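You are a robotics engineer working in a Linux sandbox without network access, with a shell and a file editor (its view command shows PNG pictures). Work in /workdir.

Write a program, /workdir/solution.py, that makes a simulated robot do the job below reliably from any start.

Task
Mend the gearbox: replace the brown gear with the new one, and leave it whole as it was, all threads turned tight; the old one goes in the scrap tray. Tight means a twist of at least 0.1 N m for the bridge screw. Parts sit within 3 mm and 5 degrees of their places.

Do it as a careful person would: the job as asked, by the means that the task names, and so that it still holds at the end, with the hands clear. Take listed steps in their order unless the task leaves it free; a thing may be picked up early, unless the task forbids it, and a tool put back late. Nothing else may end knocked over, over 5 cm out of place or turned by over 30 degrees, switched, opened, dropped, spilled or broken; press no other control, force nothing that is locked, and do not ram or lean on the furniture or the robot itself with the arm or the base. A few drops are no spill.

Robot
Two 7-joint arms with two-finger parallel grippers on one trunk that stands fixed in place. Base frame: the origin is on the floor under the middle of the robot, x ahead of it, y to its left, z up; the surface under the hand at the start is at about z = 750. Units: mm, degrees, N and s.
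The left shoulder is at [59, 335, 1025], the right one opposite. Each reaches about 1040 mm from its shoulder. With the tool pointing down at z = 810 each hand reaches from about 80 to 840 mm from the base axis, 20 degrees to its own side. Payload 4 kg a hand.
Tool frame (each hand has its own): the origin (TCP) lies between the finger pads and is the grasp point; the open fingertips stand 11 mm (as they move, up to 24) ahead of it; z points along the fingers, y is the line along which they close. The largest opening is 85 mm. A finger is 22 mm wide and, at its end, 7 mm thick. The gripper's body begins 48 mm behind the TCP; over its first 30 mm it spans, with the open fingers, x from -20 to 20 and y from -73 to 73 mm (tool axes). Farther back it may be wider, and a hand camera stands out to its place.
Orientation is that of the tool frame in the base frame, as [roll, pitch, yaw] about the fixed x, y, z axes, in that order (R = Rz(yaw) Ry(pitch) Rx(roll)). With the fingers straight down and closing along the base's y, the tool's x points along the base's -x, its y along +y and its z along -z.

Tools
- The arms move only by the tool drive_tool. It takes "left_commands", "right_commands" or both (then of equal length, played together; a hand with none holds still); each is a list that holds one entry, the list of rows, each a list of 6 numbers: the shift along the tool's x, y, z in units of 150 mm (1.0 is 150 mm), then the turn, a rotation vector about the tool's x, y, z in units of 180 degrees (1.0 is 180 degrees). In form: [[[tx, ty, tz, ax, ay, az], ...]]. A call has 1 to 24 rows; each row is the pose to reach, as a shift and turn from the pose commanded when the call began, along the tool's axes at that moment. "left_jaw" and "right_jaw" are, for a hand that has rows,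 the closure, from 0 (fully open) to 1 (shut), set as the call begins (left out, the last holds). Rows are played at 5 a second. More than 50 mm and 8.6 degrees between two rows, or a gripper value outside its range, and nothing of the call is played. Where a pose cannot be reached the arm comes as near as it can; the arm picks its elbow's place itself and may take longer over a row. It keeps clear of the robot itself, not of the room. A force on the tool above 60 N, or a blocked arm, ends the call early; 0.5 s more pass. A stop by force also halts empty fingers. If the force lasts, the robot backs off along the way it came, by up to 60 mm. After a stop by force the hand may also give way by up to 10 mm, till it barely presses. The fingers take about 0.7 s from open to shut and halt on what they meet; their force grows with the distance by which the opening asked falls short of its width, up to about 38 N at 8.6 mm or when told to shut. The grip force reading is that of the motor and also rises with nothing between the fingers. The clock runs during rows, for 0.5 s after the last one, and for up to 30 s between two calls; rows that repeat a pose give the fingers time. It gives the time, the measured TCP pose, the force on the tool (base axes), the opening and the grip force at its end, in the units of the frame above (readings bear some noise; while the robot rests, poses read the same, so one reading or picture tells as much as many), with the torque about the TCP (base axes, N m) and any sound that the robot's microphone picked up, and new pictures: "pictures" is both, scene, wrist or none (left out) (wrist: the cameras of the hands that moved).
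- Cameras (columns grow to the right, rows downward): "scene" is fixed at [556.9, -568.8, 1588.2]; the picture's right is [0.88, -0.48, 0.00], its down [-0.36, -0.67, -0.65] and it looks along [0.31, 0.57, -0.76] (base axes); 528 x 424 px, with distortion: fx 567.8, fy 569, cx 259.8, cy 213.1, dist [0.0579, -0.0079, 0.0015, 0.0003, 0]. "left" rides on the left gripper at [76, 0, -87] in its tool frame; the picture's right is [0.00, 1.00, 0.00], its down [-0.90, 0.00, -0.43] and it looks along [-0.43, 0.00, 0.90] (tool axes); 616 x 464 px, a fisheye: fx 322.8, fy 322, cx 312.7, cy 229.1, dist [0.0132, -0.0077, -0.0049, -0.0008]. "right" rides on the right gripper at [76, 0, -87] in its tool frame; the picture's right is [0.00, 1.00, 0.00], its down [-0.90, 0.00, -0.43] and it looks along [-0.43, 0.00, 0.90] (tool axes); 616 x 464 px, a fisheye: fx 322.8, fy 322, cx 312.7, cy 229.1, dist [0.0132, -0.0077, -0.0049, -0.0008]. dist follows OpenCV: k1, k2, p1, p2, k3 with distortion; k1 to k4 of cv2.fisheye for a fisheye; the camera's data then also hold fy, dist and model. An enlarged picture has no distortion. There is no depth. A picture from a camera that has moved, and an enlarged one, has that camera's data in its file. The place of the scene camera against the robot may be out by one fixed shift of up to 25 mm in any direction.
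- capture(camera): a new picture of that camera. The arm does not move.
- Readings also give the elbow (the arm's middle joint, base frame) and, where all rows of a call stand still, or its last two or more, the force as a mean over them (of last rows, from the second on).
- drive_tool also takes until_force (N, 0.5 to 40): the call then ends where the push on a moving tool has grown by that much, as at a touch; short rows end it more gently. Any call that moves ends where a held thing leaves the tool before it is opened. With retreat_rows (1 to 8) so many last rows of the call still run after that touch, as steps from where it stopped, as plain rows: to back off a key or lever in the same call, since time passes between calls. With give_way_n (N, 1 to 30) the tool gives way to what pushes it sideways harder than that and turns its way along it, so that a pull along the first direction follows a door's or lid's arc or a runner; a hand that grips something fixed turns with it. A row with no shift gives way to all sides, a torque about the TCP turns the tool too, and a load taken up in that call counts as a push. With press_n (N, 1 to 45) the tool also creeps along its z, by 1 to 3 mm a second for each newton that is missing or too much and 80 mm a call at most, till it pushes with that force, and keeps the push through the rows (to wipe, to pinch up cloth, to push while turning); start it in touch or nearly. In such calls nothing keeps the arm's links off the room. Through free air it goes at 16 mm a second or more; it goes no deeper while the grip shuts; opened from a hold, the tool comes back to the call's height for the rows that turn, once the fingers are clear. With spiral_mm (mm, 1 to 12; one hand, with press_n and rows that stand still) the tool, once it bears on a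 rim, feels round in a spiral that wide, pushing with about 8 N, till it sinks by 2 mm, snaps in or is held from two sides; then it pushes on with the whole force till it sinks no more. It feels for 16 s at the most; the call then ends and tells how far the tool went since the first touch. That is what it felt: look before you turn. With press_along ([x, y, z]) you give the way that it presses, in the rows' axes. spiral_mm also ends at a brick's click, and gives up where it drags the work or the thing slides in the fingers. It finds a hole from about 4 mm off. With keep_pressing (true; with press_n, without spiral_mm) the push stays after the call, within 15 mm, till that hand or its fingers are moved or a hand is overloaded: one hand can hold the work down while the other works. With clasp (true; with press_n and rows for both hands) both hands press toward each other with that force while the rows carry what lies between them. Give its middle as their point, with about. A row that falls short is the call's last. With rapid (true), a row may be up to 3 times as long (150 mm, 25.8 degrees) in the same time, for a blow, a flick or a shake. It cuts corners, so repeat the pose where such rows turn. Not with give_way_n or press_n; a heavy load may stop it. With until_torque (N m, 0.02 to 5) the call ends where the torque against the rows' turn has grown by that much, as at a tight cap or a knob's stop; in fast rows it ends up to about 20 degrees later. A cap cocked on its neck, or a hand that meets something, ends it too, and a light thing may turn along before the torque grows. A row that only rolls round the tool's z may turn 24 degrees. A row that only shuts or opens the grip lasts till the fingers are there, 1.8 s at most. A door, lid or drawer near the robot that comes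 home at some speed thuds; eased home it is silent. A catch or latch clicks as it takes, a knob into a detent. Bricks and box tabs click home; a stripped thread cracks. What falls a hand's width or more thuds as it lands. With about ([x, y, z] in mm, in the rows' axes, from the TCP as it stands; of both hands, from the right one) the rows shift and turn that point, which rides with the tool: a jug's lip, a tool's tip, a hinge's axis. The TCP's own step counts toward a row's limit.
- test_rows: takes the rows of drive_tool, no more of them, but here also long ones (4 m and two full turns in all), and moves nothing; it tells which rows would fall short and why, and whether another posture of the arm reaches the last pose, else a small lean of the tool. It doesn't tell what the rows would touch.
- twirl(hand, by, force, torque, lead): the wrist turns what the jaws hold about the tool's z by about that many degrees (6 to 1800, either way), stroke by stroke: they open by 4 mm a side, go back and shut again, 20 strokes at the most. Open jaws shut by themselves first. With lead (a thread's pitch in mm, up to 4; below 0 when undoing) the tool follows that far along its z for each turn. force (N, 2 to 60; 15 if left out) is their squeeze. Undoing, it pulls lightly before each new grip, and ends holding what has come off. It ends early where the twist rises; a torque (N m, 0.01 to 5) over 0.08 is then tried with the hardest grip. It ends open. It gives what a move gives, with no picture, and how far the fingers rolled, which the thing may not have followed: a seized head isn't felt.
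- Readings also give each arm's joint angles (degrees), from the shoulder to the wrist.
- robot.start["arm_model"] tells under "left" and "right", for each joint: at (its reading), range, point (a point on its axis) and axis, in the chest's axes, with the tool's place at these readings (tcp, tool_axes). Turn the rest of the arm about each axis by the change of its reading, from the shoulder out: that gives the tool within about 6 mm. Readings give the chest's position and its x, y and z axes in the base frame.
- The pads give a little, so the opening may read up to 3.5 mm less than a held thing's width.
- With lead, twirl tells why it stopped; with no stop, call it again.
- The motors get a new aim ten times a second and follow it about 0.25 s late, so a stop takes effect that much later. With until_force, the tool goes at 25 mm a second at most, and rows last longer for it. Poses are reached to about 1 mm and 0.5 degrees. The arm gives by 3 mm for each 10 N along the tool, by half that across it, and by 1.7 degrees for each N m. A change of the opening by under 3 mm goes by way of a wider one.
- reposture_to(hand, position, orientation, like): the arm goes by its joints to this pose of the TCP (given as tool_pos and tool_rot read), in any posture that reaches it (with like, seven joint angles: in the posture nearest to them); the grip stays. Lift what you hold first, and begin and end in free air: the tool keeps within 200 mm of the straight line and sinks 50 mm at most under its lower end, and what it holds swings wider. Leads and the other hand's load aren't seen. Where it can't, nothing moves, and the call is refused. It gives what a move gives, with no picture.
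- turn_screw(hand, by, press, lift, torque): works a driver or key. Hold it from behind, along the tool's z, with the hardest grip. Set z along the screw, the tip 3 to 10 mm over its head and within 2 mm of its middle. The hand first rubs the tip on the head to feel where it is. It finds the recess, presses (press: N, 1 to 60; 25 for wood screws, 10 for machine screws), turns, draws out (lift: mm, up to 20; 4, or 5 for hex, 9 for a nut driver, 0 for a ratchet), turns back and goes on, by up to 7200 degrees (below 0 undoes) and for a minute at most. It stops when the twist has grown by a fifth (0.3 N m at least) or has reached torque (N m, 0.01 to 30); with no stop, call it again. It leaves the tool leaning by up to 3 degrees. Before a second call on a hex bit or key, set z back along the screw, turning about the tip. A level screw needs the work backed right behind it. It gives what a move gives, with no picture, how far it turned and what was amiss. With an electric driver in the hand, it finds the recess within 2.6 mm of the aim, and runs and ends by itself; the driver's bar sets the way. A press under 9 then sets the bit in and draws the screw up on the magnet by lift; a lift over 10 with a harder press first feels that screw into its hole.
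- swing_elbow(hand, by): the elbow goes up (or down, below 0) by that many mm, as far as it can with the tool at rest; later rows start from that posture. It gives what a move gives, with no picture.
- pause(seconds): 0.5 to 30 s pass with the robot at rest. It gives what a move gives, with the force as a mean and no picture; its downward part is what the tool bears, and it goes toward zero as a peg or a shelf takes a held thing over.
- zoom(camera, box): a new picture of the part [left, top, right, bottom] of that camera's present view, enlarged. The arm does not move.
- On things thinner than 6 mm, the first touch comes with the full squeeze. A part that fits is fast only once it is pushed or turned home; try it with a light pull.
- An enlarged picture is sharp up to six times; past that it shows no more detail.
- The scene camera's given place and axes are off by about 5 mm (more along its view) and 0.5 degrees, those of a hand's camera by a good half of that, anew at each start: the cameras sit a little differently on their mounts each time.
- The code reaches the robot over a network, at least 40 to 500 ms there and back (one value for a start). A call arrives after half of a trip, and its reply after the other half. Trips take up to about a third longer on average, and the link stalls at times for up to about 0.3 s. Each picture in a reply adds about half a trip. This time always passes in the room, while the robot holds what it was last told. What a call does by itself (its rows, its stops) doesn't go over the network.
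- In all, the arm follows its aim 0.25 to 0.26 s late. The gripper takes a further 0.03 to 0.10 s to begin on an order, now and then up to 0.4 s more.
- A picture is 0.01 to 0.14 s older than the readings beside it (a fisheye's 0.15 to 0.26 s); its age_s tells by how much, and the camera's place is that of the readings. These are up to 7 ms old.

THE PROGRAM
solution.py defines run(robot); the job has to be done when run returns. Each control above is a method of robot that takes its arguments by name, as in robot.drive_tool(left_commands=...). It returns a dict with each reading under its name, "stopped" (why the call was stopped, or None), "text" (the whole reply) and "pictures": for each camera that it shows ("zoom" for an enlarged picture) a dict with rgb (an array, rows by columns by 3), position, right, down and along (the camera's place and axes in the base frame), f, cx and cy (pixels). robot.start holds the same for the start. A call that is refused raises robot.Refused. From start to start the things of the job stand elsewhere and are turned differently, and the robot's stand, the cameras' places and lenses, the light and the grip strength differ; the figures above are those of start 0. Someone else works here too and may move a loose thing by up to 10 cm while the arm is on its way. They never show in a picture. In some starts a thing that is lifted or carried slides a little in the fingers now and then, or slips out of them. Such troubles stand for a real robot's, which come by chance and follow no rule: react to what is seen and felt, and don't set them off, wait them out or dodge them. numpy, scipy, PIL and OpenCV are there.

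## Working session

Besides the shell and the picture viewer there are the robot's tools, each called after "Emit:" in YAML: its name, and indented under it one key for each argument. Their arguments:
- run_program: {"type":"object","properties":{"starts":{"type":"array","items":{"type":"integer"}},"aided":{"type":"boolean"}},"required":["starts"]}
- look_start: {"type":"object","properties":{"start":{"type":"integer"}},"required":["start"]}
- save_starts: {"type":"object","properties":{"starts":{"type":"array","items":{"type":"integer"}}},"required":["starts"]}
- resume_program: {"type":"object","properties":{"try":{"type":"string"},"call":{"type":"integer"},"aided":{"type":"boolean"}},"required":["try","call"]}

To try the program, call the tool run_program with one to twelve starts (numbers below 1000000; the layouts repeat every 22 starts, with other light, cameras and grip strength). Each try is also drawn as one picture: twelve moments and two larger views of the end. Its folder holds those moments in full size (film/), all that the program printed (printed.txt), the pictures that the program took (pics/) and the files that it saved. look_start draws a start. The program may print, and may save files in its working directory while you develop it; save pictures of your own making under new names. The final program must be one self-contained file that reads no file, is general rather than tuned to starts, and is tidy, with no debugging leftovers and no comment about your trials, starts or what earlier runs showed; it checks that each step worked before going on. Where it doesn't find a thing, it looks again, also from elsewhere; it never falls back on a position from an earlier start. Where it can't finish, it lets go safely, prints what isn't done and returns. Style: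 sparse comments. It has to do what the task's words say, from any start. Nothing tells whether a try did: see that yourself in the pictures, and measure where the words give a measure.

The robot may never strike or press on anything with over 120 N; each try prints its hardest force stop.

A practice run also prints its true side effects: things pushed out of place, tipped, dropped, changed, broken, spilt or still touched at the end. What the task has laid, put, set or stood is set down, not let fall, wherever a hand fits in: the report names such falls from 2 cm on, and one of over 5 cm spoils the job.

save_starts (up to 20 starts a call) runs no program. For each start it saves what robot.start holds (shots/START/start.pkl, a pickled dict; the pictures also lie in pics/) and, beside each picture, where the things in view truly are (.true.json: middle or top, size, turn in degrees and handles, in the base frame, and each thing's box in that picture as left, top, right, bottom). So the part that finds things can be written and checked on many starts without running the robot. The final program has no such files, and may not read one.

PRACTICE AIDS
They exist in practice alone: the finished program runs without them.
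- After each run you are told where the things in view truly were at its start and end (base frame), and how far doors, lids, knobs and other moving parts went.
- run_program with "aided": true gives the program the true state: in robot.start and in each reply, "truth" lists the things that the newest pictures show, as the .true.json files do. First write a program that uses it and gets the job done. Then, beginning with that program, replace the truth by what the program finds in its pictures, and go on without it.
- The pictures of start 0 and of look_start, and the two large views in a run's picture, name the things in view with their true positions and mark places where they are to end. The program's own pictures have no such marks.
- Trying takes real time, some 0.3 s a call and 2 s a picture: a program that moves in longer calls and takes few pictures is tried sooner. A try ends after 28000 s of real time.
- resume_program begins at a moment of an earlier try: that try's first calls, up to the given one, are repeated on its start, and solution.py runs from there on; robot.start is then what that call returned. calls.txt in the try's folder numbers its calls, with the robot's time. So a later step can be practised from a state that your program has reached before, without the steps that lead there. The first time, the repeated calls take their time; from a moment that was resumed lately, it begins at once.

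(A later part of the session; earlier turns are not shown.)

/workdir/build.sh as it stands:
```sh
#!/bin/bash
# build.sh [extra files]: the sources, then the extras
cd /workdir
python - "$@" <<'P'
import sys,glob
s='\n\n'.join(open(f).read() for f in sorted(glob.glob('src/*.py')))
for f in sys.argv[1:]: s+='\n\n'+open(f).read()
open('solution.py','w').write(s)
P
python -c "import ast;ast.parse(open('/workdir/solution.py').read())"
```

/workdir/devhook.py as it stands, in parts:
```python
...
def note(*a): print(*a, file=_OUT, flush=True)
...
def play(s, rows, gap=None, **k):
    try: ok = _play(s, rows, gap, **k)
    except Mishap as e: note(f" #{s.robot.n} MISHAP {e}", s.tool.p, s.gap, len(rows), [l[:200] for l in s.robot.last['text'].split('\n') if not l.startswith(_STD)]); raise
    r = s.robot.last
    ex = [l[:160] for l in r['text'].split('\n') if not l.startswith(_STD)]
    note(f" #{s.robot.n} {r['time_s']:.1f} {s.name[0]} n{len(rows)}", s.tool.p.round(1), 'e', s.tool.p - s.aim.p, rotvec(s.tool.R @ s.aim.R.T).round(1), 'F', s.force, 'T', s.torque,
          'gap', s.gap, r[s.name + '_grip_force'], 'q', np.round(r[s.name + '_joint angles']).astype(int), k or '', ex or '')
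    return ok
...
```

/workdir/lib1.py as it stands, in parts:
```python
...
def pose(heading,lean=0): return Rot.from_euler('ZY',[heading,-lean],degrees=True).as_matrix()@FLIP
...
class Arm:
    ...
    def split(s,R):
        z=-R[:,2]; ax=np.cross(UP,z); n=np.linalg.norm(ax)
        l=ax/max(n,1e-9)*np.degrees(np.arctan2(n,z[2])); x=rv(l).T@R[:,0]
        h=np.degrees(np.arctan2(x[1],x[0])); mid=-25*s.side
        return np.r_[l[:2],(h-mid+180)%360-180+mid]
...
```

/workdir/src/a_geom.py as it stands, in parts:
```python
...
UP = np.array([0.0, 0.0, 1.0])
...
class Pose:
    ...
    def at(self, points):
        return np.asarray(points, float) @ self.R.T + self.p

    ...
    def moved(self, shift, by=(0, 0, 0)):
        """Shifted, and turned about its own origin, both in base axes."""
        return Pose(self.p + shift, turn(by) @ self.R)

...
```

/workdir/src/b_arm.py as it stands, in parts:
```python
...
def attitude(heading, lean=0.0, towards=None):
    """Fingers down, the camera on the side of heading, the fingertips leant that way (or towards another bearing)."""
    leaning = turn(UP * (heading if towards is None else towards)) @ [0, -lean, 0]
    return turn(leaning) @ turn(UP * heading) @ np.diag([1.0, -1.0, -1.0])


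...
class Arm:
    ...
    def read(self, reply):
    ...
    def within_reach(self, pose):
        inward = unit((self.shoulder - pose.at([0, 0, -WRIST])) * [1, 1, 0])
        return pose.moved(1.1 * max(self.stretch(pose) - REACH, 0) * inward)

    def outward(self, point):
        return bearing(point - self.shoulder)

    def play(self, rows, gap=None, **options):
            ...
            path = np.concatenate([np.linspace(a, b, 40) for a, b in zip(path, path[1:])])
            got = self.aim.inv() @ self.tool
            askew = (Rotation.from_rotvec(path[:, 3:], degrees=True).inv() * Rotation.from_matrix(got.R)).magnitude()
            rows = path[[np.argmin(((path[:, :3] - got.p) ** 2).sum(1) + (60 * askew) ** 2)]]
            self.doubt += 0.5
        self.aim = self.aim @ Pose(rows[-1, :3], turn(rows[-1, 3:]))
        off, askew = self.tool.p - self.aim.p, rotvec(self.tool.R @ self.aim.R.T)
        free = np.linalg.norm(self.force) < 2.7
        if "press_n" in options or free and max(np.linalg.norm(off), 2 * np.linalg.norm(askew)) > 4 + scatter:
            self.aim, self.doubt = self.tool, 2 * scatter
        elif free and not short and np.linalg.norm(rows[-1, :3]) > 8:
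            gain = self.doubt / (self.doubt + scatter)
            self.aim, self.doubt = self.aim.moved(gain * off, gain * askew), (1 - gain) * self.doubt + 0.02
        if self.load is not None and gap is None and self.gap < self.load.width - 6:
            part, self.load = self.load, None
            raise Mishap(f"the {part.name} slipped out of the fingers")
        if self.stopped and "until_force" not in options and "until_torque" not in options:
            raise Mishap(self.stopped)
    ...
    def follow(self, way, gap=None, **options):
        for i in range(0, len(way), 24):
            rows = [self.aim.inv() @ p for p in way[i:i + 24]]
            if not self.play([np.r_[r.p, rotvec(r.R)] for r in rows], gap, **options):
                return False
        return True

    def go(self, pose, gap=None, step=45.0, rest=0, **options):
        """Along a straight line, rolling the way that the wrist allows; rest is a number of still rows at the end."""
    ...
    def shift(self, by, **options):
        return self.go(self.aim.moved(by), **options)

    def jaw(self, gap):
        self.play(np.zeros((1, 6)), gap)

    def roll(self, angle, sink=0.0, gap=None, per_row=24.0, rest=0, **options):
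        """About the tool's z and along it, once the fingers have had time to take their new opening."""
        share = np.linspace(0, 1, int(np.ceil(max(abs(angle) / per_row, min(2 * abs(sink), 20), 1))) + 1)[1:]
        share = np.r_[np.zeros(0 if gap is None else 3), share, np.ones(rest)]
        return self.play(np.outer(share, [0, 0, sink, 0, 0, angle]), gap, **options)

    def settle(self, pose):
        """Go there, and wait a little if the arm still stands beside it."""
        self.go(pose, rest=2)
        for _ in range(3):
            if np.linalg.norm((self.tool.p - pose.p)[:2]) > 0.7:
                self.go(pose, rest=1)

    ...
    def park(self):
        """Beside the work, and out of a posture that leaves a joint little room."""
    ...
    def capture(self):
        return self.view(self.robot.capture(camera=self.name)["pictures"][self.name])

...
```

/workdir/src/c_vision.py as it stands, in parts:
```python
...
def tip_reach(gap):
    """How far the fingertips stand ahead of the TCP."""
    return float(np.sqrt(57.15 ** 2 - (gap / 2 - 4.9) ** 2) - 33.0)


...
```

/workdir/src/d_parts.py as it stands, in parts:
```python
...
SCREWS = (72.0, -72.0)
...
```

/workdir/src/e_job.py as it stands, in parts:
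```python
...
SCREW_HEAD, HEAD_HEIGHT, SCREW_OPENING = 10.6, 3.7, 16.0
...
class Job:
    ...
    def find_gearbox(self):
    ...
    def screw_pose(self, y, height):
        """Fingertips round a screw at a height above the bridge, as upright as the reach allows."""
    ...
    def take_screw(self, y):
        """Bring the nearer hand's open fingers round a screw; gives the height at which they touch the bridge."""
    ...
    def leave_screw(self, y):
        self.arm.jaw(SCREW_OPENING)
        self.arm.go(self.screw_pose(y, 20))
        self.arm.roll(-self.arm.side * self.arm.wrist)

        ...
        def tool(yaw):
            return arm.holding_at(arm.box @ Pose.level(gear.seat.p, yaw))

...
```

```bash
cd /workdir && cat x5.py | head -60; for d in runs/023_start4 runs/024_start4 runs/025_start4; do echo $d; tail -32 $d/solution.py | grep -n "press" | cut -c1-200; done; grep -h "RES\|press" runs/024_start4/log.txt runs/023_start4/log.txt | sed -E 's/ +/ /g; s/ e \[[^]]*\] \[[^]]*\]//; s/gap.*q \[.* (-?[0-9]+)\] \{/q7 \1 {/' | cut -c1-200 | head -20
```

```text
def _exp(job):
    job.find_gearbox(); job.pick_driver(); arm = job.arm; r = arm.robot
    arm.pitch(74); note('Q', arm.joints)
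    def tr(tag):
        rep = r.capture(camera=arm.name); T = rep['truth']
        note('TR', tag, 'z %.1f' % ((arm.tool @ arm.held).p[2] - place.p[2]), 'psi %.0f' % ((arm.tool @ arm.held).yaw - out), 'F', arm.force, 'T', arm.torque, arm.gap, [(t['name'][-6:], t['centre'][2], t['yaw'], t['tilt']) for t in T if 'screw' in t['name'] or 'frame' in t['name']])
    for y in SCREWS:
        out = arm.outward(arm.box.at([0, y, 0]))
        place = job.over_screw(y, out + 55); note('Q', arm.joints)
        arm.carry(place.moved(UP * 4), step=8, rest=3); arm.zoom(place.at(UP * TIP), 40)
        arm.carry(place.moved(UP * -8), step=0.8, until_force=4); tr('touch')
        press = dict(press_n=8, press_along=(arm.aim.R.T @ -UP).tolist())
        arm.play(np.zeros((3, 6)), **press); tr('press'); arm.zoom(place.at(UP * TIP), 40)
        for k in range(11):
            now = arm.aim @ arm.held
            ok = arm.carry(Pose.level(np.r_[place.p[:2], now.p[2]], now.yaw - 10), per_row=2.5, until_torque=0.4, **press); tr('sweep' if ok else 'STOP')
            if not ok: break
        note('Q', arm.joints)
        now = arm.aim @ arm.held
        arm.carry(now.moved(0, UP * 3)); tr('back')
        for k in range(4):
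            arm.carry((arm.aim @ arm.held).moved(UP * 2), rest=3); tr('lift')
        arm.carry((arm.aim @ arm.held).moved(UP * 25), rest=2); tr('up')
    job.set_down(DRIVER, job.places[DRIVER], arm.held)
    arm.park()
Job.steps = lambda job: [('exp', lambda: _exp(job))]
Job.recover = lambda job: 1 / 0
runs/023_start4
23:            arm.play(np.zeros((5, 6)), press_n=45, keep_pressing=True)
26:                arm.play(np.tile(np.r_[side, 0, 0, 0], (3, 1)), press_n=45, keep_pressing=True)
27:            ok = arm.roll(60, per_row=2.5, press_n=45, until_torque=torque)
runs/024_start4
runs/025_start4
 #32 58.0 l n5 [597.4 -0.5 876.3] F [-13.6 7.2 38.3] T [ 0.18 0.4 -0.03] q7 -22 {'press_n': 45, 'keep_pressing': True} 
 #33 59.2 l n3 [597.2 -0.8 876.3] F [-10.1 6.3 44. ] T [0.12 0.29 0. ] q7 -22 {'press_n': 45, 'keep_pressing': True} 
 #34 60.9 l n24 [598.5 -0.9 877. ] F [-1.6 -0.3 2. ] T [0.01 0.05 0.01] q7 -16 {'press_n': 45, 'until_torque': 0.12} ['stopped in row 4 (left hand): the torque grew by the amount asked; the commanded 
 #42 71.1 l n5 [596.8 -1.2 876.4] F [-11.6 8.1 40.5] T [0.16 0.33 0.01] q7 -25 {'press_n': 45, 'keep_pressing': True} 
 #43 72.3 l n3 [596.8 -1.3 876.4] F [-9.9 7.1 44. ] T [0.18 0.32 0.02] q7 -24 {'press_n': 45, 'keep_pressing': True} 
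 #44 75.6 l n24 [598.4 -2.1 877. ] F [-2.1 1.3 4.1] T [ 0. 0.13 -0.02] q7 -11 {'press_n': 45, 'until_torque': 0.14} ['stopped in row 8 (left hand): the torque grew by the amount asked; the commanded p
 #52 85.6 l n5 [596.3 -1.3 876.2] F [-13.1 7.1 38.7] T [0.18 0.32 0.02] q7 -23 {'press_n': 45, 'keep_pressing': True} 
 #53 86.8 l n3 [596.3 -1.4 876.2] F [-9.6 6.4 43.3] T [ 0.14 0.28 -0.01] q7 -23 {'press_n': 45, 'keep_pressing': True} 
 #54 90.7 l n24 [597.7 -2.7 877. ] F [-1.7 1. 2.1] T [ 0.05 0.05 -0.03] q7 -4 {'press_n': 45, 'until_torque': 0.16} ['stopped in row 9 (left hand): the torque grew by the amount asked; the commanded p
 #62 100.7 l n5 [597.3 -0.1 876.2] F [-11.3 7.6 39.4] T [ 0.19 0.27 -0.02] q7 -28 {'press_n': 45, 'keep_pressing': True} 
 #63 101.8 l n3 [597.3 -0.2 876.2] F [-11.2 7.3 43.5] T [0.15 0.36 0. ] q7 -28 {'press_n': 45, 'keep_pressing': True} 
 #64 110.8 l n24 [598.3 -4.5 876.4] F [-6.4 1. 45.4] T [0.22 0.21 0.1 ] q7 26 {'press_n': 45, 'until_torque': 0.18} 
 #72 122.4 l n5 [590.8 5.1 844.3] F [-14.5 4.2 23.3] T [ 0.03 -0.01 -0.02] q7 -13 {'press_n': 45, 'keep_pressing': True} 
 #73 123.5 l n3 [588.6 4.9 843. ] F [-20.8 6.6 43.1] T [ 0.15 -0.36 -0.09] q7 -12 {'press_n': 45, 'keep_pressing': True} 
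 #74 124.5 l n24 [587.4 4.6 842.8] F [-4. 1. 1.1] T [ 0.01 -0.13 -0.02] q7 -11 {'press_n': 45, 'until_torque': 0.2} ['stopped in row 2 (left hand): the torque grew by the amount asked; the commanded p
 #82 134.1 l n5 [596.9 0.7 876.4] F [-11.7 5.3 40.1] T [0.14 0.29 0. ] q7 -25 {'press_n': 45, 'keep_pressing': True} 
 #83 135.4 l n3 [596.8 0.7 876.4] F [-9. 4.2 43.6] T [0.09 0.19 0.03] q7 -24 {'press_n': 45, 'keep_pressing': True} 
 #84 143.2 l n24 [597.9 -2.2 876.3] F [-5.2 0.6 45.7] T [0.13 0.19 0.07] q7 31 {'press_n': 45, 'until_torque': 0.25} 
 #104 169.6 r n5 [ 596.2 -144.3 876.4] F [-11.9 -6.7 44. ] T [-0.16 0.27 -0.01] q7 14 {'press_n': 45, 'keep_pressing': True} 
 #105 172.0 r n24 [ 597.7 -143.8 876.7] F [-1.7 -0.6 3.1] T [-0.01 0.08 0.02] q7 6 {'press_n': 45, 'until_torque': 0.12} ['stopped in row 5 (right hand): the torque grew by the amount asked; the comma
```

```bash
cd /workdir && python - <<'P'
def sub(f,a,b,n=1):
    s=open(f).read(); assert s.count(a)==n,(f,a,s.count(a)); open(f,'w').write(s.replace(a,b))
B='src/b_arm.py'
sub(B,'''        if "press_n" in options or free and max(np.linalg.norm(off), 2 * np.linalg.norm(askew)) > 4 + scatter:
''','''        if "press_n" in options or "now the measured one" in reply["text"]:
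            self.aim, self.doubt = self.tool, 0.5
        elif free and max(np.linalg.norm(off), 2 * np.linalg.norm(askew)) > 4 + scatter:
''')
P
cat > x10.py <<'P'
import os, re
_N = int(re.findall(r'start(\d+)', os.getcwd() + ' start0')[0])
_VAR = {7: (0, 0), 29: (0, 6), 51: (0, 8), 73: (24, 0), 95: (24, 6), 16: (24, 8), 4: (0, 0), 26: (0, 6), 48: (0, 8), 70: (24, 0), 92: (24, 6), 11: (24, 8)}
def _exp(job):
    note('cwd', os.getcwd())
    lean, gap = _VAR.get(_N, (0, 0))
    job.find_gearbox()
    for y in SCREWS:
        floor = job.take_screw(y); arm = job.arm; r = arm.robot
        job.leave_screw(y); arm.jaw(gap)
        head = arm.box.at([0, y, floor + HEAD_HEIGHT]); out = arm.outward(head)
        def yaw(tag):
            arm.jaw(60)
            rep = r.capture(camera=arm.name); note('YAW', lean, gap, tag, [(t['centre'][:2], t['yaw']) for t in rep.get('truth') or [] if 'bridge screw' in t['name'] and abs(t['centre'][1] - head[1]) < 20]); arm.jaw(gap)
        for torque in (0.12, 0.15, 0.18, 0.21, 0.25):
            if lean:
                R = attitude(out + 18, lean); pose = Pose(head - R @ [-11 * np.sign((R.T @ UP)[0]), 0, tip_reach(gap)], R)
            else:
                arm.go(Pose(head + UP * 45, attitude(out + 18))); pose = job.screw_pose(y, floor + HEAD_HEIGHT)
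            arm.go(pose.moved(UP * 12), rest=1); arm.settle(pose.moved(UP * 3))
            arm.go(pose.moved(UP * -4), step=0.8, until_force=3)
            p0 = arm.tool.p
            for k in range(5):
                err = np.array([0, 0, 50]) - arm.force
                arm.go(arm.aim.moved(-err * [0.17, 0.17, 0.22]), step=4, rest=1)
                if np.linalg.norm(np.array([0, 0, 50]) - arm.force) < 4: break
            F = arm.force; a0 = arm.aim
            way = [a0.moved(0, UP * -a) for a in np.arange(4, 41, 4)]
            arm.follow(way, until_torque=torque)
            m = re.search(r'row (\d+)', arm.stopped or '')
            res = f"{torque} {(arm.stopped or '-').split(': ')[-1][:14]} {m.group(1) if m else ''} k{k} dz {p0[2] - pose.p[2]:.1f} F {F} cmd {(a0.p - p0).round(1)} end F {arm.force} Tz {arm.torque[2]} walk {(arm.tool.p - p0).round(1)}"
            arm.go(Pose(arm.tool.p + UP * 1, arm.aim.R), step=5); arm.shift(UP * 20)
            yaw(res)
        arm.shift(UP * 30)
    arm.park()
Job.steps = lambda job: [('exp', lambda: _exp(job))]
Job.recover = lambda job: 1 / 0
P
./build.sh devhook.py x10.py
```

```text
(no output)
```

Emit:
run_program:
  starts: [7,73]
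  aided: true

```text
start 7: the program ran to its end; ended at 282 s after 197 calls; force stops 0; side effects: none; picture: runs/033_start7/film.png
truly, at the start (base frame, mm): new gear middle [753.0, -301.0, 773.0], turned 21.0 degrees; blue output gear middle [696.0, -106.0, 832.0], turned 3.0 degrees; red bearing bridge middle [696.0, -72.0, 852.0], turned -90.0 degrees; bridge screw middle [696.0, 0.0, 844.0], turned -90.0 degrees; bridge screw middle [696.0, -144.0, 844.0], turned -90.0 degrees; brown gear middle [696.0, -68.0, 827.0], turned 84.0 degrees; drive scrap top [690.0, 192.0, 762.0], turned -90.0 degrees; yellow cross screwdriver middle [622.0, -260.0, 773.0], turned -90.0 degrees; scrap tray middle [690.0, 192.0, 770.0], turned -90.0 degrees; gearbox frame middle [696.0, -72.0, 803.0], turned -90.0 degrees; repair board middle [670.0, -70.0, 759.0], turned -90.0 degrees
truly, at the end (base frame, mm): new gear middle [754.0, -301.0, 773.0], turned 21.0 degrees; blue output gear middle [697.0, -105.0, 832.0], turned 4.0 degrees; red bearing bridge middle [697.0, -71.0, 852.0], turned -90.0 degrees; bridge screw middle [697.0, 1.0, 844.0], turned -102.0 degrees; bridge screw middle [697.0, -143.0, 844.0], turned -104.0 degrees; brown gear middle [697.0, -67.0, 827.0], turned 83.0 degrees; drive scrap top [691.0, 192.0, 762.0], turned -90.0 degrees; yellow cross screwdriver middle [623.0, -260.0, 773.0], turned -90.0 degrees; scrap tray middle [691.0, 192.0, 770.0], turned -90.0 degrees
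truly, parts that move: parts scale tare button slides from 0 (shut) to 2 (open) mm: -0 at the start, -0 to -0 on the way, -0 at the end; tight bore of the green idler wheel slides from 0 (shut) to 5 (open) mm: 0 at the start, 0 to 0 on the way, 0 at the end
The gearbox is mended.

start 73: the program ran to its end; ended at 279 s after 199 calls; force stops 0; side effects: none; picture: runs/033_start73/film.png
truly, at the start (base frame, mm): new gear middle [753.0, -301.0, 773.0], turned 21.0 degrees; blue output gear middle [696.0, -106.0, 832.0], turned 3.0 degrees; red bearing bridge middle [696.0, -72.0, 852.0], turned -90.0 degrees; bridge screw middle [696.0, 0.0, 844.0], turned -90.0 degrees; bridge screw middle [696.0, -144.0, 844.0], turned -90.0 degrees; brown gear middle [696.0, -68.0, 827.0], turned 84.0 degrees; drive scrap top [690.0, 192.0, 762.0], turned -90.0 degrees; yellow cross screwdriver middle [622.0, -260.0, 773.0], turned -90.0 degrees; scrap tray middle [690.0, 192.0, 770.0], turned -90.0 degrees; gearbox frame middle [696.0, -72.0, 803.0], turned -90.0 degrees; repair board middle [670.0, -70.0, 759.0], turned -90.0 degrees
truly, at the end (base frame, mm): new gear middle [755.0, -300.0, 773.0], turned 21.0 degrees; blue output gear middle [697.0, -105.0, 832.0], turned 3.0 degrees; red bearing bridge middle [698.0, -71.0, 852.0], turned -90.0 degrees; bridge screw middle [698.0, 1.0, 844.0], turned -101.0 degrees; bridge screw middle [698.0, -143.0, 844.0], turned -102.0 degrees; brown gear middle [697.0, -67.0, 827.0], turned 83.0 degrees; drive scrap top [692.0, 193.0, 762.0], turned -90.0 degrees; yellow cross screwdriver middle [624.0, -259.0, 773.0], turned -90.0 degrees; scrap tray middle [692.0, 193.0, 770.0], turned -90.0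 degrees
truly, parts that move: parts scale tare button slides from 0 (shut) to 2 (open) mm: -0 at the start, -0 to -0 on the way, -0 at the end; tight bore of the green idler wheel slides from 0 (shut) to 5 (open) mm: 0 at the start, 0 to 0 on the way, 0 at the end
The gearbox is mended.
```

```bash
cd /workdir && grep -h "YAW\|cwd" runs/033_*/log.txt | sed -E 's/ +/ /g' | cut -c1-220
```

```text
cwd /workdir/runs/033_start7
YAW 0 0 0.12 - k4 dz 0.0 F [-3.1 -3.3 31.5] cmd [ -2.7 -2.1 -33.6] end F [ 1.8 -3.5 30. ] Tz -0.02 walk [ 2.8 -1.4 -0.5] [([696.0, 0.0], -98.0)]
YAW 0 0 0.15 - k4 dz -0.2 F [-2.2 -3.6 30.9] cmd [ -3.5 -1.5 -32.5] end F [ 1.5 -6.2 32. ] Tz 0.02 walk [ 2.6 -1.6 -0.1] [([696.0, 0.0], -99.0)]
YAW 0 0 0.18 - k4 dz -0.1 F [-1.4 -0.4 30.7] cmd [ -2.7 -2. -32.8] end F [-1.2 -3.7 39.3] Tz -0.01 walk [ 1.9 -1. -0.4] [([696.0, 0.0], -101.0)]
YAW 0 0 0.21 - k4 dz -0.2 F [-5.3 -2.9 41. ] cmd [ -1.6 -1.1 -34.6] end F [-5. -1.6 36.5] Tz 0.1 walk [ 2.1 -0.9 -0.4] [([697.0, 1.0], -102.0)]
YAW 0 0 0.25 - k4 dz -0.1 F [-4.9 -0.2 36.7] cmd [ -1.8 -2.5 -34.6] end F [-1. -2.8 37. ] Tz 0.02 walk [ 1.6 -1.4 -0.7] [([697.0, 1.0], -102.0)]
YAW 0 0 0.12 the torque gre 3 k4 dz -0.4 F [-5. -0.6 39.3] cmd [ -3.1 -1.2 -30.7] end F [-0.8 -0.7 2.5] Tz 0.02 walk [ 0.8 -2.1 0.3] [([697.0, -143.0], -96.0)]
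YAW 0 0 0.15 - k4 dz -0.1 F [-6.3 -1.8 39.8] cmd [ -2.6 -1.1 -32.3] end F [-3.6 -1.9 38.8] Tz 0.11 walk [ 1.9 -0.6 -0.6] [([697.0, -143.0], -100.0)]
YAW 0 0 0.18 - k4 dz -0.1 F [-6.9 -1.8 40.3] cmd [ -3.5 -1. -31.9] end F [ 0.4 0.2 39.1] Tz 0.04 walk [ 0.5 -0.7 -0.5] [([697.0, -143.0], -101.0)]
YAW 0 0 0.21 - k4 dz -0.3 F [-3.2 -0.9 40.9] cmd [ -3.4 -1.2 -30.9] end F [-2.6 -2.4 39.2] Tz 0.09 walk [ 1.5 -0.8 -0.3] [([697.0, -143.0], -103.0)]
YAW 0 0 0.25 - k4 dz -0.2 F [-6.5 -1.2 40. ] cmd [ -4.2 -1. -31.5] end F [-2.1 -0.9 39.2] Tz 0.06 walk [ 1.5 -1. -0.6] [([697.0, -143.0], -104.0)]
cwd /workdir/runs/033_start73
YAW 24 0 0.12 - k4 dz -0.1 F [-6.9 -3.1 35.5] cmd [ -4.1 -2.5 -33.8] end F [-7.3 -3.3 35.6] Tz 0.02 walk [ 0.9 0.7 -1.6] [([696.0, 0.0], -99.0)]
YAW 24 0 0.15 - k4 dz -0.2 F [-7.7 -4.5 36.3] cmd [ -5.8 -2.3 -33.7] end F [-3.9 -1.9 32.6] Tz 0.04 walk [ 0.7 1.4 -1.4] [([697.0, 0.0], -99.0)]
YAW 24 0 0.18 - k4 dz -0.3 F [-3.9 -4.3 34.4] cmd [ -5.1 -0.9 -33.7] end F [-4.9 -1.4 33.9] Tz 0.05 walk [-0.3 3. -1.6] [([697.0, 0.0], -99.0)]
YAW 24 0 0.21 - k4 dz -0.1 F [-7.8 -3. 36.1] cmd [ -4.7 -2. -33.4] end F [-4.3 -4. 33.6] Tz -0.02 walk [-0.1 0.3 -2. ] [([697.0, 1.0], -100.0)]
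YAW 24 0 0.25 - k4 dz -0.1 F [-7.6 -3.9 36. ] cmd [ -3.2 -1.6 -34.9] end F [-6.9 -5. 35. ] Tz -0.03 walk [ 1.4 0.2 -2. ] [([697.0, 1.0], -101.0)]
YAW 24 0 0.12 - k4 dz 0.0 F [-8.1 -3.8 37.3] cmd [ -5.2 -2.3 -33.4] end F [-8.7 -2. 37.9] Tz 0.03 walk [-0.6 0.7 -1.7] [([697.0, -143.0], -98.0)]
YAW 24 0 0.15 - k4 dz 0.0 F [-8.2 -3.5 38.8] cmd [ -3.3 -1.4 -33.4] end F [-7.2 -2.7 38. ] Tz 0.03 walk [ 1.2 0.6 -1.6] [([697.0, -143.0], -99.0)]
YAW 24 0 0.18 - k4 dz 0.0 F [-7.6 -2.2 38.2] cmd [ -4.4 -1.5 -32.5] end F [-6.2 -1.1 36. ] Tz 0.04 walk [ 1.2 0.3 -1.4] [([698.0, -143.0], -100.0)]
YAW 24 0 0.21 - k4 dz 0.0 F [-9.4 -4.4 39.4] cmd [ -4.2 -0.3 -32.6] end F [-7.1 -2.2 38.4] Tz 0.02 walk [ 0.5 0.4 -1.8] [([697.0, -143.0], -101.0)]
YAW 24 0 0.25 - k4 dz 0.2 F [-6.6 -2.5 37.2] cmd [ -5.6 -0.8 -32.7] end F [-5.3 -2.1 36.3] Tz 0.05 walk [ 0. 0.8 -1.6] [([698.0, -143.0], -102.0)]
```

```bash
cd /workdir && cat > x11.py <<'P'
import os, re
_N = int(re.findall(r'start(\d+)', os.getcwd() + ' start0')[0])
_VAR = {7: (0.4, 0, 4), 29: (0.4, 6, 4), 51: (0, 0, 4), 73: (0.4, 0, 12)}
def _exp(job):
    gain, gap, speed = _VAR.get(_N, (0.4, 0, 4))
    job.find_gearbox()
    for y in SCREWS:
        floor = job.take_screw(y); arm = job.arm; r = arm.robot
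        job.leave_screw(y); arm.jaw(gap)
        head = arm.box.at([0, y, floor + HEAD_HEIGHT]); out = arm.outward(head)
        def yaw(tag):
            arm.jaw(60)
            rep = r.capture(camera=arm.name); note('YAW', gain, gap, speed, tag, [(t['centre'][:2], t['yaw']) for t in rep.get('truth') or [] if 'bridge screw' in t['name'] and abs(t['centre'][1] - head[1]) < 20]); arm.jaw(gap)
        for torque in (0.2, 0.17, 0.14, 0.12):
            arm.go(arm.within_reach(Pose(head + UP * 45, attitude(out + 2.5 * speed + 8)))); pose = job.screw_pose(y, floor + HEAD_HEIGHT)
            arm.go(pose.moved(UP * 12), rest=1); arm.settle(pose.moved(UP * 3))
            arm.go(pose.moved(UP * -4), step=0.8, until_force=3)
            p0 = arm.tool.p; Fs = []
            arm.play(np.zeros((6, 6)), press_n=45, keep_pressing=True); Fs.append(arm.force)
            for k in range(3 * (gain > 0)):
                side = gain * (arm.tool.R.T @ arm.force) * [1, 1, 0]
                if np.linalg.norm(side) < 1: break
                arm.play(np.tile(np.r_[side, 0, 0, 0], (4, 1)), press_n=45, keep_pressing=True); Fs.append(arm.force)
            arm.roll(speed * 10, per_row=speed, until_torque=torque, press_n=45)
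            m = re.search(r'row (\d+)', arm.stopped or '')
            res = f"{torque} {(arm.stopped or '-').split(': ')[-1][:14]} {m.group(1) if m else ''} F {np.round(Fs).astype(int).tolist()} end {arm.force.round()} Tz {arm.torque[2]} walk {(arm.tool.p - p0).round(1)[:2]}"
            arm.go(arm.within_reach(arm.aim.moved(UP * 45)), step=15, rest=3)
            yaw(res)
        arm.shift(UP * 30)
    arm.park()
Job.steps = lambda job: [('exp', lambda: _exp(job))]
Job.recover = lambda job: 1 / 0
P
./build.sh devhook.py x11.py
```

```text
(no output)
```

Emit:
run_program:
  starts: [7,29,51,73]
  aided: true

```text
start 7: the program ran to its end; ended at 49 s after 29 calls; force stops 0; side effects: drive screw0 is still touched; picture: runs/034_start7/film.png
truly, at the start (base frame, mm): new gear middle [753.0, -301.0, 773.0], turned 21.0 degrees; blue output gear middle [696.0, -106.0, 832.0], turned 3.0 degrees; red bearing bridge middle [696.0, -72.0, 852.0], turned -90.0 degrees; bridge screw middle [696.0, 0.0, 844.0], turned -90.0 degrees; bridge screw middle [696.0, -144.0, 844.0], turned -90.0 degrees; brown gear middle [696.0, -68.0, 827.0], turned 84.0 degrees; drive scrap top [690.0, 192.0, 762.0], turned -90.0 degrees; yellow cross screwdriver middle [622.0, -260.0, 773.0], turned -90.0 degrees; scrap tray middle [690.0, 192.0, 770.0], turned -90.0 degrees; gearbox frame middle [696.0, -72.0, 803.0], turned -90.0 degrees; repair board middle [670.0, -70.0, 759.0], turned -90.0 degrees
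truly, at the end (base frame, mm): new gear middle [753.0, -301.0, 773.0], turned 21.0 degrees; blue output gear middle [696.0, -106.0, 832.0], turned 3.0 degrees; red bearing bridge middle [696.0, -72.0, 852.0], turned -90.0 degrees; bridge screw middle [696.0, 0.0, 844.0], turned -90.0 degrees; bridge screw middle [696.0, -144.0, 844.0], turned -90.0 degrees; brown gear middle [696.0, -68.0, 827.0], turned 83.0 degrees; drive scrap top [690.0, 192.0, 762.0], turned -90.0 degrees; gearbox frame middle [696.0, -72.0, 803.0], turned -90.0 degrees; repair board middle [670.0, -70.0, 759.0], turned -90.0 degrees; scrap tray middle [690.0, 192.0, 770.0], turned -90.0 degrees; parts scale tare button middle [839.0, -165.0, 769.0], slid to -0.0 (shut 0.0, open 2.0); parts tray middle [875.0, 115.0, 760.0], turned -90.0 degrees; parts scale middle [925.0, -110.0, 759.0], turned -90.0 degrees; yellow cross screwdriver middle [622.0, -260.0, 773.0], turned -90.0 degrees; ball bearing middle [835.0, -250.0, 753.0], turned -90.0 degrees; thumb nut middle [850.0, 310.0, 764.0], turned -63.0 degrees
truly, parts that move: parts scale tare button slides from 0 (shut) to 2 (open) mm: -0 at the start, -0 to -0 on the way, -0 at the end; tight bore of the green idler wheel slides from 0 (shut) to 5 (open) mm: 0 at the start, 0 to 0 on the way, 0 at the end
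Could not exp: stopped in row 4 (right hand): the arm was blocked; the commanded pose is now the measured one
ERR ZeroDivisionError('division by zero')

start 29: the program ran to its end; ended at 74 s after 38 calls; force stops 0; side effects: drive screw0 is still touched; picture: runs/034_start29/film.png
truly, at the start (base frame, mm): new gear middle [753.0, -301.0, 773.0], turned 21.0 degrees; blue output gear middle [696.0, -106.0, 832.0], turned 3.0 degrees; red bearing bridge middle [696.0, -72.0, 852.0], turned -90.0 degrees; bridge screw middle [696.0, 0.0, 844.0], turned -90.0 degrees; bridge screw middle [696.0, -144.0, 844.0], turned -90.0 degrees; brown gear middle [696.0, -68.0, 827.0], turned 84.0 degrees; drive scrap top [690.0, 192.0, 762.0], turned -90.0 degrees; yellow cross screwdriver middle [622.0, -260.0, 773.0], turned -90.0 degrees; scrap tray middle [690.0, 192.0, 770.0], turned -90.0 degrees; gearbox frame middle [696.0, -72.0, 803.0], turned -90.0 degrees; repair board middle [670.0, -70.0, 759.0], turned -90.0 degrees
truly, at the end (base frame, mm): new gear middle [753.0, -301.0, 773.0], turned 21.0 degrees; blue output gear middle [696.0, -106.0, 832.0], turned 3.0 degrees; red bearing bridge middle [696.0, -72.0, 852.0], turned -90.0 degrees; bridge screw middle [696.0, 0.0, 844.0], turned -90.0 degrees; bridge screw middle [696.0, -144.0, 844.0], turned -90.0 degrees; brown gear middle [696.0, -68.0, 827.0], turned 83.0 degrees; drive scrap top [690.0, 192.0, 762.0], turned -90.0 degrees; gearbox frame middle [696.0, -72.0, 803.0], turned -90.0 degrees; repair board middle [670.0, -70.0, 759.0], turned -90.0 degrees; scrap tray middle [690.0, 192.0, 770.0], turned -90.0 degrees; parts scale tare button middle [839.0, -165.0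, 769.0], slid to -0.0 (shut 0.0, open 2.0); parts tray middle [875.0, 115.0, 760.0], turned -90.0 degrees; parts scale middle [925.0, -110.0, 759.0], turned -90.0 degrees; yellow cross screwdriver middle [622.0, -260.0, 773.0], turned -90.0 degrees; ball bearing middle [835.0, -250.0, 753.0], turned -90.0 degrees; small purple finger knuckle middle [942.0, 242.0, 756.0], turned -102.0 degrees
truly, parts that move: parts scale tare button slides from 0 (shut) to 2 (open) mm: -0 at the start, -0 to -0 on the way, -0 at the end; tight bore of the green idler wheel slides from 0 (shut) to 5 (open) mm: 0 at the start, 0 to 0 on the way, 0 at the end
Could not exp: stopped in row 4 (left hand): the arm was blocked; the commanded pose is now the measured one
ERR ZeroDivisionError('division by zero')

start 51: the program ran to its end; ended at 226 s after 125 calls; force stops 0; side effects: none; picture: runs/034_start51/film.png
truly, at the start (base frame, mm): new gear middle [753.0, -301.0, 773.0], turned 21.0 degrees; blue output gear middle [696.0, -106.0, 832.0], turned 3.0 degrees; red bearing bridge middle [696.0, -72.0, 852.0], turned -90.0 degrees; bridge screw middle [696.0, 0.0, 844.0], turned -90.0 degrees; bridge screw middle [696.0, -144.0, 844.0], turned -90.0 degrees; brown gear middle [696.0, -68.0, 827.0], turned 84.0 degrees; drive scrap top [690.0, 192.0, 762.0], turned -90.0 degrees; yellow cross screwdriver middle [622.0, -260.0, 773.0], turned -90.0 degrees; gearbox frame middle [696.0, -72.0, 803.0], turned -90.0 degrees; repair board middle [670.0, -70.0, 759.0], turned -90.0 degrees; scrap tray middle [690.0, 192.0, 770.0], turned -90.0 degrees
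truly, at the end (base frame, mm): new gear middle [754.0, -301.0, 773.0], turned 21.0 degrees; blue output gear middle [697.0, -105.0, 832.0], turned 3.0 degrees; red bearing bridge middle [698.0, -71.0, 852.0], turned -90.0 degrees; bridge screw middle [698.0, 1.0, 844.0], turned -100.0 degrees; bridge screw middle [698.0, -143.0, 844.0], turned -106.0 degrees; brown gear middle [697.0, -67.0, 827.0], turned 84.0 degrees; drive scrap top [691.0, 192.0, 762.0], turned -90.0 degrees; yellow cross screwdriver middle [623.0, -260.0, 773.0], turned -90.0 degrees; scrap tray middle [691.0, 192.0, 770.0], turned -90.0 degrees
truly, parts that move: parts scale tare button slides from 0 (shut) to 2 (open) mm: -0 at the start, -0 to -0 on the way, -0 at the end; tight bore of the green idler wheel slides from 0 (shut) to 5 (open) mm: 0 at the start, 0 to 0 on the way, 0 at the end
The gearbox is mended.

start 73: the program ran to its end; ended at 51 s after 29 calls; force stops 0; side effects: drive screw0 is still touched; picture: runs/034_start73/film.png
truly, at the start (base frame, mm): new gear middle [753.0, -301.0, 773.0], turned 21.0 degrees; blue output gear middle [696.0, -106.0, 832.0], turned 3.0 degrees; red bearing bridge middle [696.0, -72.0, 852.0], turned -90.0 degrees; bridge screw middle [696.0, 0.0, 844.0], turned -90.0 degrees; bridge screw middle [696.0, -144.0, 844.0], turned -90.0 degrees; brown gear middle [696.0, -68.0, 827.0], turned 84.0 degrees; drive scrap top [690.0, 192.0, 762.0], turned -90.0 degrees; yellow cross screwdriver middle [622.0, -260.0, 773.0], turned -90.0 degrees; scrap tray middle [690.0, 192.0, 770.0], turned -90.0 degrees; gearbox frame middle [696.0, -72.0, 803.0], turned -90.0 degrees; repair board middle [670.0,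 -70.0, 759.0], turned -90.0 degrees
truly, at the end (base frame, mm): new gear middle [753.0, -301.0, 773.0], turned 21.0 degrees; blue output gear middle [696.0, -106.0, 832.0], turned 3.0 degrees; red bearing bridge middle [696.0, -72.0, 852.0], turned -90.0 degrees; bridge screw middle [696.0, 0.0, 844.0], turned -90.0 degrees; bridge screw middle [696.0, -144.0, 844.0], turned -90.0 degrees; brown gear middle [696.0, -68.0, 827.0], turned 83.0 degrees; drive scrap top [690.0, 192.0, 762.0], turned -90.0 degrees; gearbox frame middle [696.0, -72.0, 803.0], turned -90.0 degrees; repair board middle [670.0, -70.0, 759.0], turned -90.0 degrees; scrap tray middle [690.0, 192.0, 770.0], turned -90.0 degrees; parts scale tare button middle [839.0, -165.0, 769.0], slid to -0.0 (shut 0.0, open 2.0); parts tray middle [875.0, 115.0, 760.0], turned -90.0 degrees; parts scale middle [925.0, -110.0, 759.0], turned -90.0 degrees; yellow cross screwdriver middle [622.0, -260.0, 773.0], turned -90.0 degrees; ball bearing middle [835.0, -250.0, 753.0], turned -90.0 degrees; small purple finger knuckle middle [942.0, 242.0, 756.0], turned -102.0 degrees
truly, parts that move: parts scale tare button slides from 0 (shut) to 2 (open) mm: -0 at the start, -0 to -0 on the way, -0 at the end; tight bore of the green idler wheel slides from 0 (shut) to 5 (open) mm: 0 at the start, 0 to 0 on the way, 0 at the end
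Could not exp: stopped in row 4 (right hand): the arm was blocked; the commanded pose is now the measured one
ERR ZeroDivisionError('division by zero')
```

```bash
cd /workdir && grep -h "YAW" runs/034_*/log.txt | sed -E 's/ +/ /g; s/\(\[//; s/\.0//g' | cut -c5-200
```

```text
0 0 4 0.2 - F [[-13, -7, 39]] end [-11. -8. 45.] Tz 04 walk [ 2.1 -0.4] [697, 0], -97)]
0 0 4 0.17 - F [[-16, -7, 39]] end [-9. -7. 44.] Tz 09 walk [ 3.4 -0.4] [696, 0], -99)]
0 0 4 0.14 the torque gre 5 F [[-13, -7, 39]] end [-1. -1. 5.] Tz 01 walk [3.4 0.8] [697, 0], -100)]
0 0 4 0.12 the torque gre 4 F [[-12, -7, 39]] end [-1. 1. 1.] Tz 0 walk [1.3 0.5] [697, 0], -100)]
0 0 4 0.2 - F [[-13, -5, 41]] end [-9. -4. 45.] Tz 09 walk [ 2.5 -0.7] [697, -143], -102)]
0 0 4 0.17 - F [[-16, -6, 43]] end [-10. -5. 46.] Tz 0.12 walk [ 3.4 -0.3] [697, -143], -104)]
0 0 4 0.14 the torque gre 10 F [[-16, -6, 40]] end [0. 0. 3.] Tz -01 walk [ 3.9 -0.3] [697, -143], -106)]
0 0 4 0.12 the torque gre 6 F [[-16, -6, 42]] end [-2. -1. 3.] Tz -01 walk [ 2.7 -0.1] [698, -143], -106)]
```

```bash
cd /workdir && for s in 7 29; do tail -32 runs/034_start$s/log.txt | grep '#' | tail -8 | sed -E 's/ +/ /g; s/ e \[[^]]*\] \[[^]]*\]//' | cut -c1-230; done; grep -h YAW runs/034_start29/log.txt
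```

```text
(no output)
```

```bash
cd /workdir && for s in 7 29; do grep -a ' #' runs/034_start$s/log.txt | tail -7 | sed -E 's/ +/ /g; s/ e \[[^]]*\] \[[^]]*\]//' | cut -c1-230; done; wc runs/034_start7/log.txt; ls runs/034_start7
```

```text
 #23 40.5 r n2 [684.3 -5.6 897.1] F [-1.2 0.2 -0.3] T [-0.04 -0.02 -0.01] gap 0.0 30.4 q [ 24 69 -27 18 25 95 14] 
 #24 41.4 r n2 [694.8 -0.8 889.7] F [ 0.5 -0.5 0.7] T [0.03 0.01 0. ] gap 0.0 30.6 q [ 25 72 -26 13 25 96 15] 
 #25 42.6 r n3 [694.6 -1.2 881. ] F [ 0.3 0.1 -1.2] T [ 0.04 -0.02 -0.01] gap 0.0 30.6 q [ 24 71 -27 16 25 94 14] 
 #26 43.5 r n2 [695.6 -0.6 880.6] F [0. 0.8 0. ] T [0.01 0. 0.02] gap 0.0 30.6 q [ 25 72 -26 14 25 94 15] 
 #27 45.4 r n9 [694.9 0.5 876.9] F [-0.2 -0.1 0.6] T [ 0. 0.03 -0.02] gap 0.0 30.4 q [ 24 72 -26 16 25 93 14] {'until_force': 3} ["stopped in row 7 (right hand): the force on the tool changed by as much as was asked; the commanded
 #28 47.2 r n6 [695.1 0.6 876.4] F [-11. -6.5 39.4] T [-0.21 0.3 -0.04] gap 0.0 27.8 q [ 24 70 -26 21 25 89 13] {'press_n': 45, 'keep_pressing': True} 
 #29 MISHAP stopped in row 4 (right hand): the arm was blocked; the commanded pose is now the measured one [696. 0.7 876.9] 0.0 4 ['stops so far: 1', 'stopped in row 4 (right hand): the arm was blocked; the commanded pose is now t
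 #32 63.9 l n3 [694. 0.5 879.7] F [0. 0.1 0.3] T [ 0. 0.02 -0.03] gap 6.7 0.1 q [ 29 69 9 19 -8 91 -16] 
 #33 65.0 l n2 [694. 0.4 879.8] F [-0.5 -0.8 0.7] T [ 0.01 0.03 -0.01] gap 6.7 0.2 q [ 29 69 9 19 -8 91 -16] 
 #34 66.2 l n2 [694. 0.4 879.8] F [ 0.4 0.4 -0.5] T [-0.01 0.02 -0.01] gap 6.7 0.0 q [ 29 69 9 19 -8 91 -16] 
 #35 67.4 l n2 [694. 0.4 879.8] F [-0.4 0.2 0. ] T [-0.02 -0.02 -0.02] gap 6.7 0.1 q [ 29 69 9 19 -8 91 -16] 
 #36 69.6 l n9 [695.7 0.5 877.1] F [ 0.3 -0.2 0.4] T [0.02 0.02 0. ] gap 6.7 0.1 q [ 28 69 8 18 -8 91 -16] {'until_force': 3} ["stopped in row 7 (left hand): the force on the tool changed by as much as was asked; the commanded pos
 #37 71.8 l n6 [698.3 -0.4 875.9] F [-7. 5.6 37.6] T [0.58 0.21 0.03] gap 11.4 0.1 q [ 29 69 8 20 -8 89 -16] {'press_n': 45, 'keep_pressing': True} 
 #38 MISHAP stopped in row 4 (left hand): the arm was blocked; the commanded pose is now the measured one [698.2 -0.8 877.2] 4.1 4 ['stops so far: 1', 'stopped in row 4 (left hand): the arm was blocked; the commanded pose is now t
  69 1219 6306 runs/034_start7/log.txt
calls.txt
film
film.png
log.txt
pic000.pkl
pic001.pkl
pic002.pkl
pic003.pkl
pic004.pkl
pics
printed.txt
solution.py
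```

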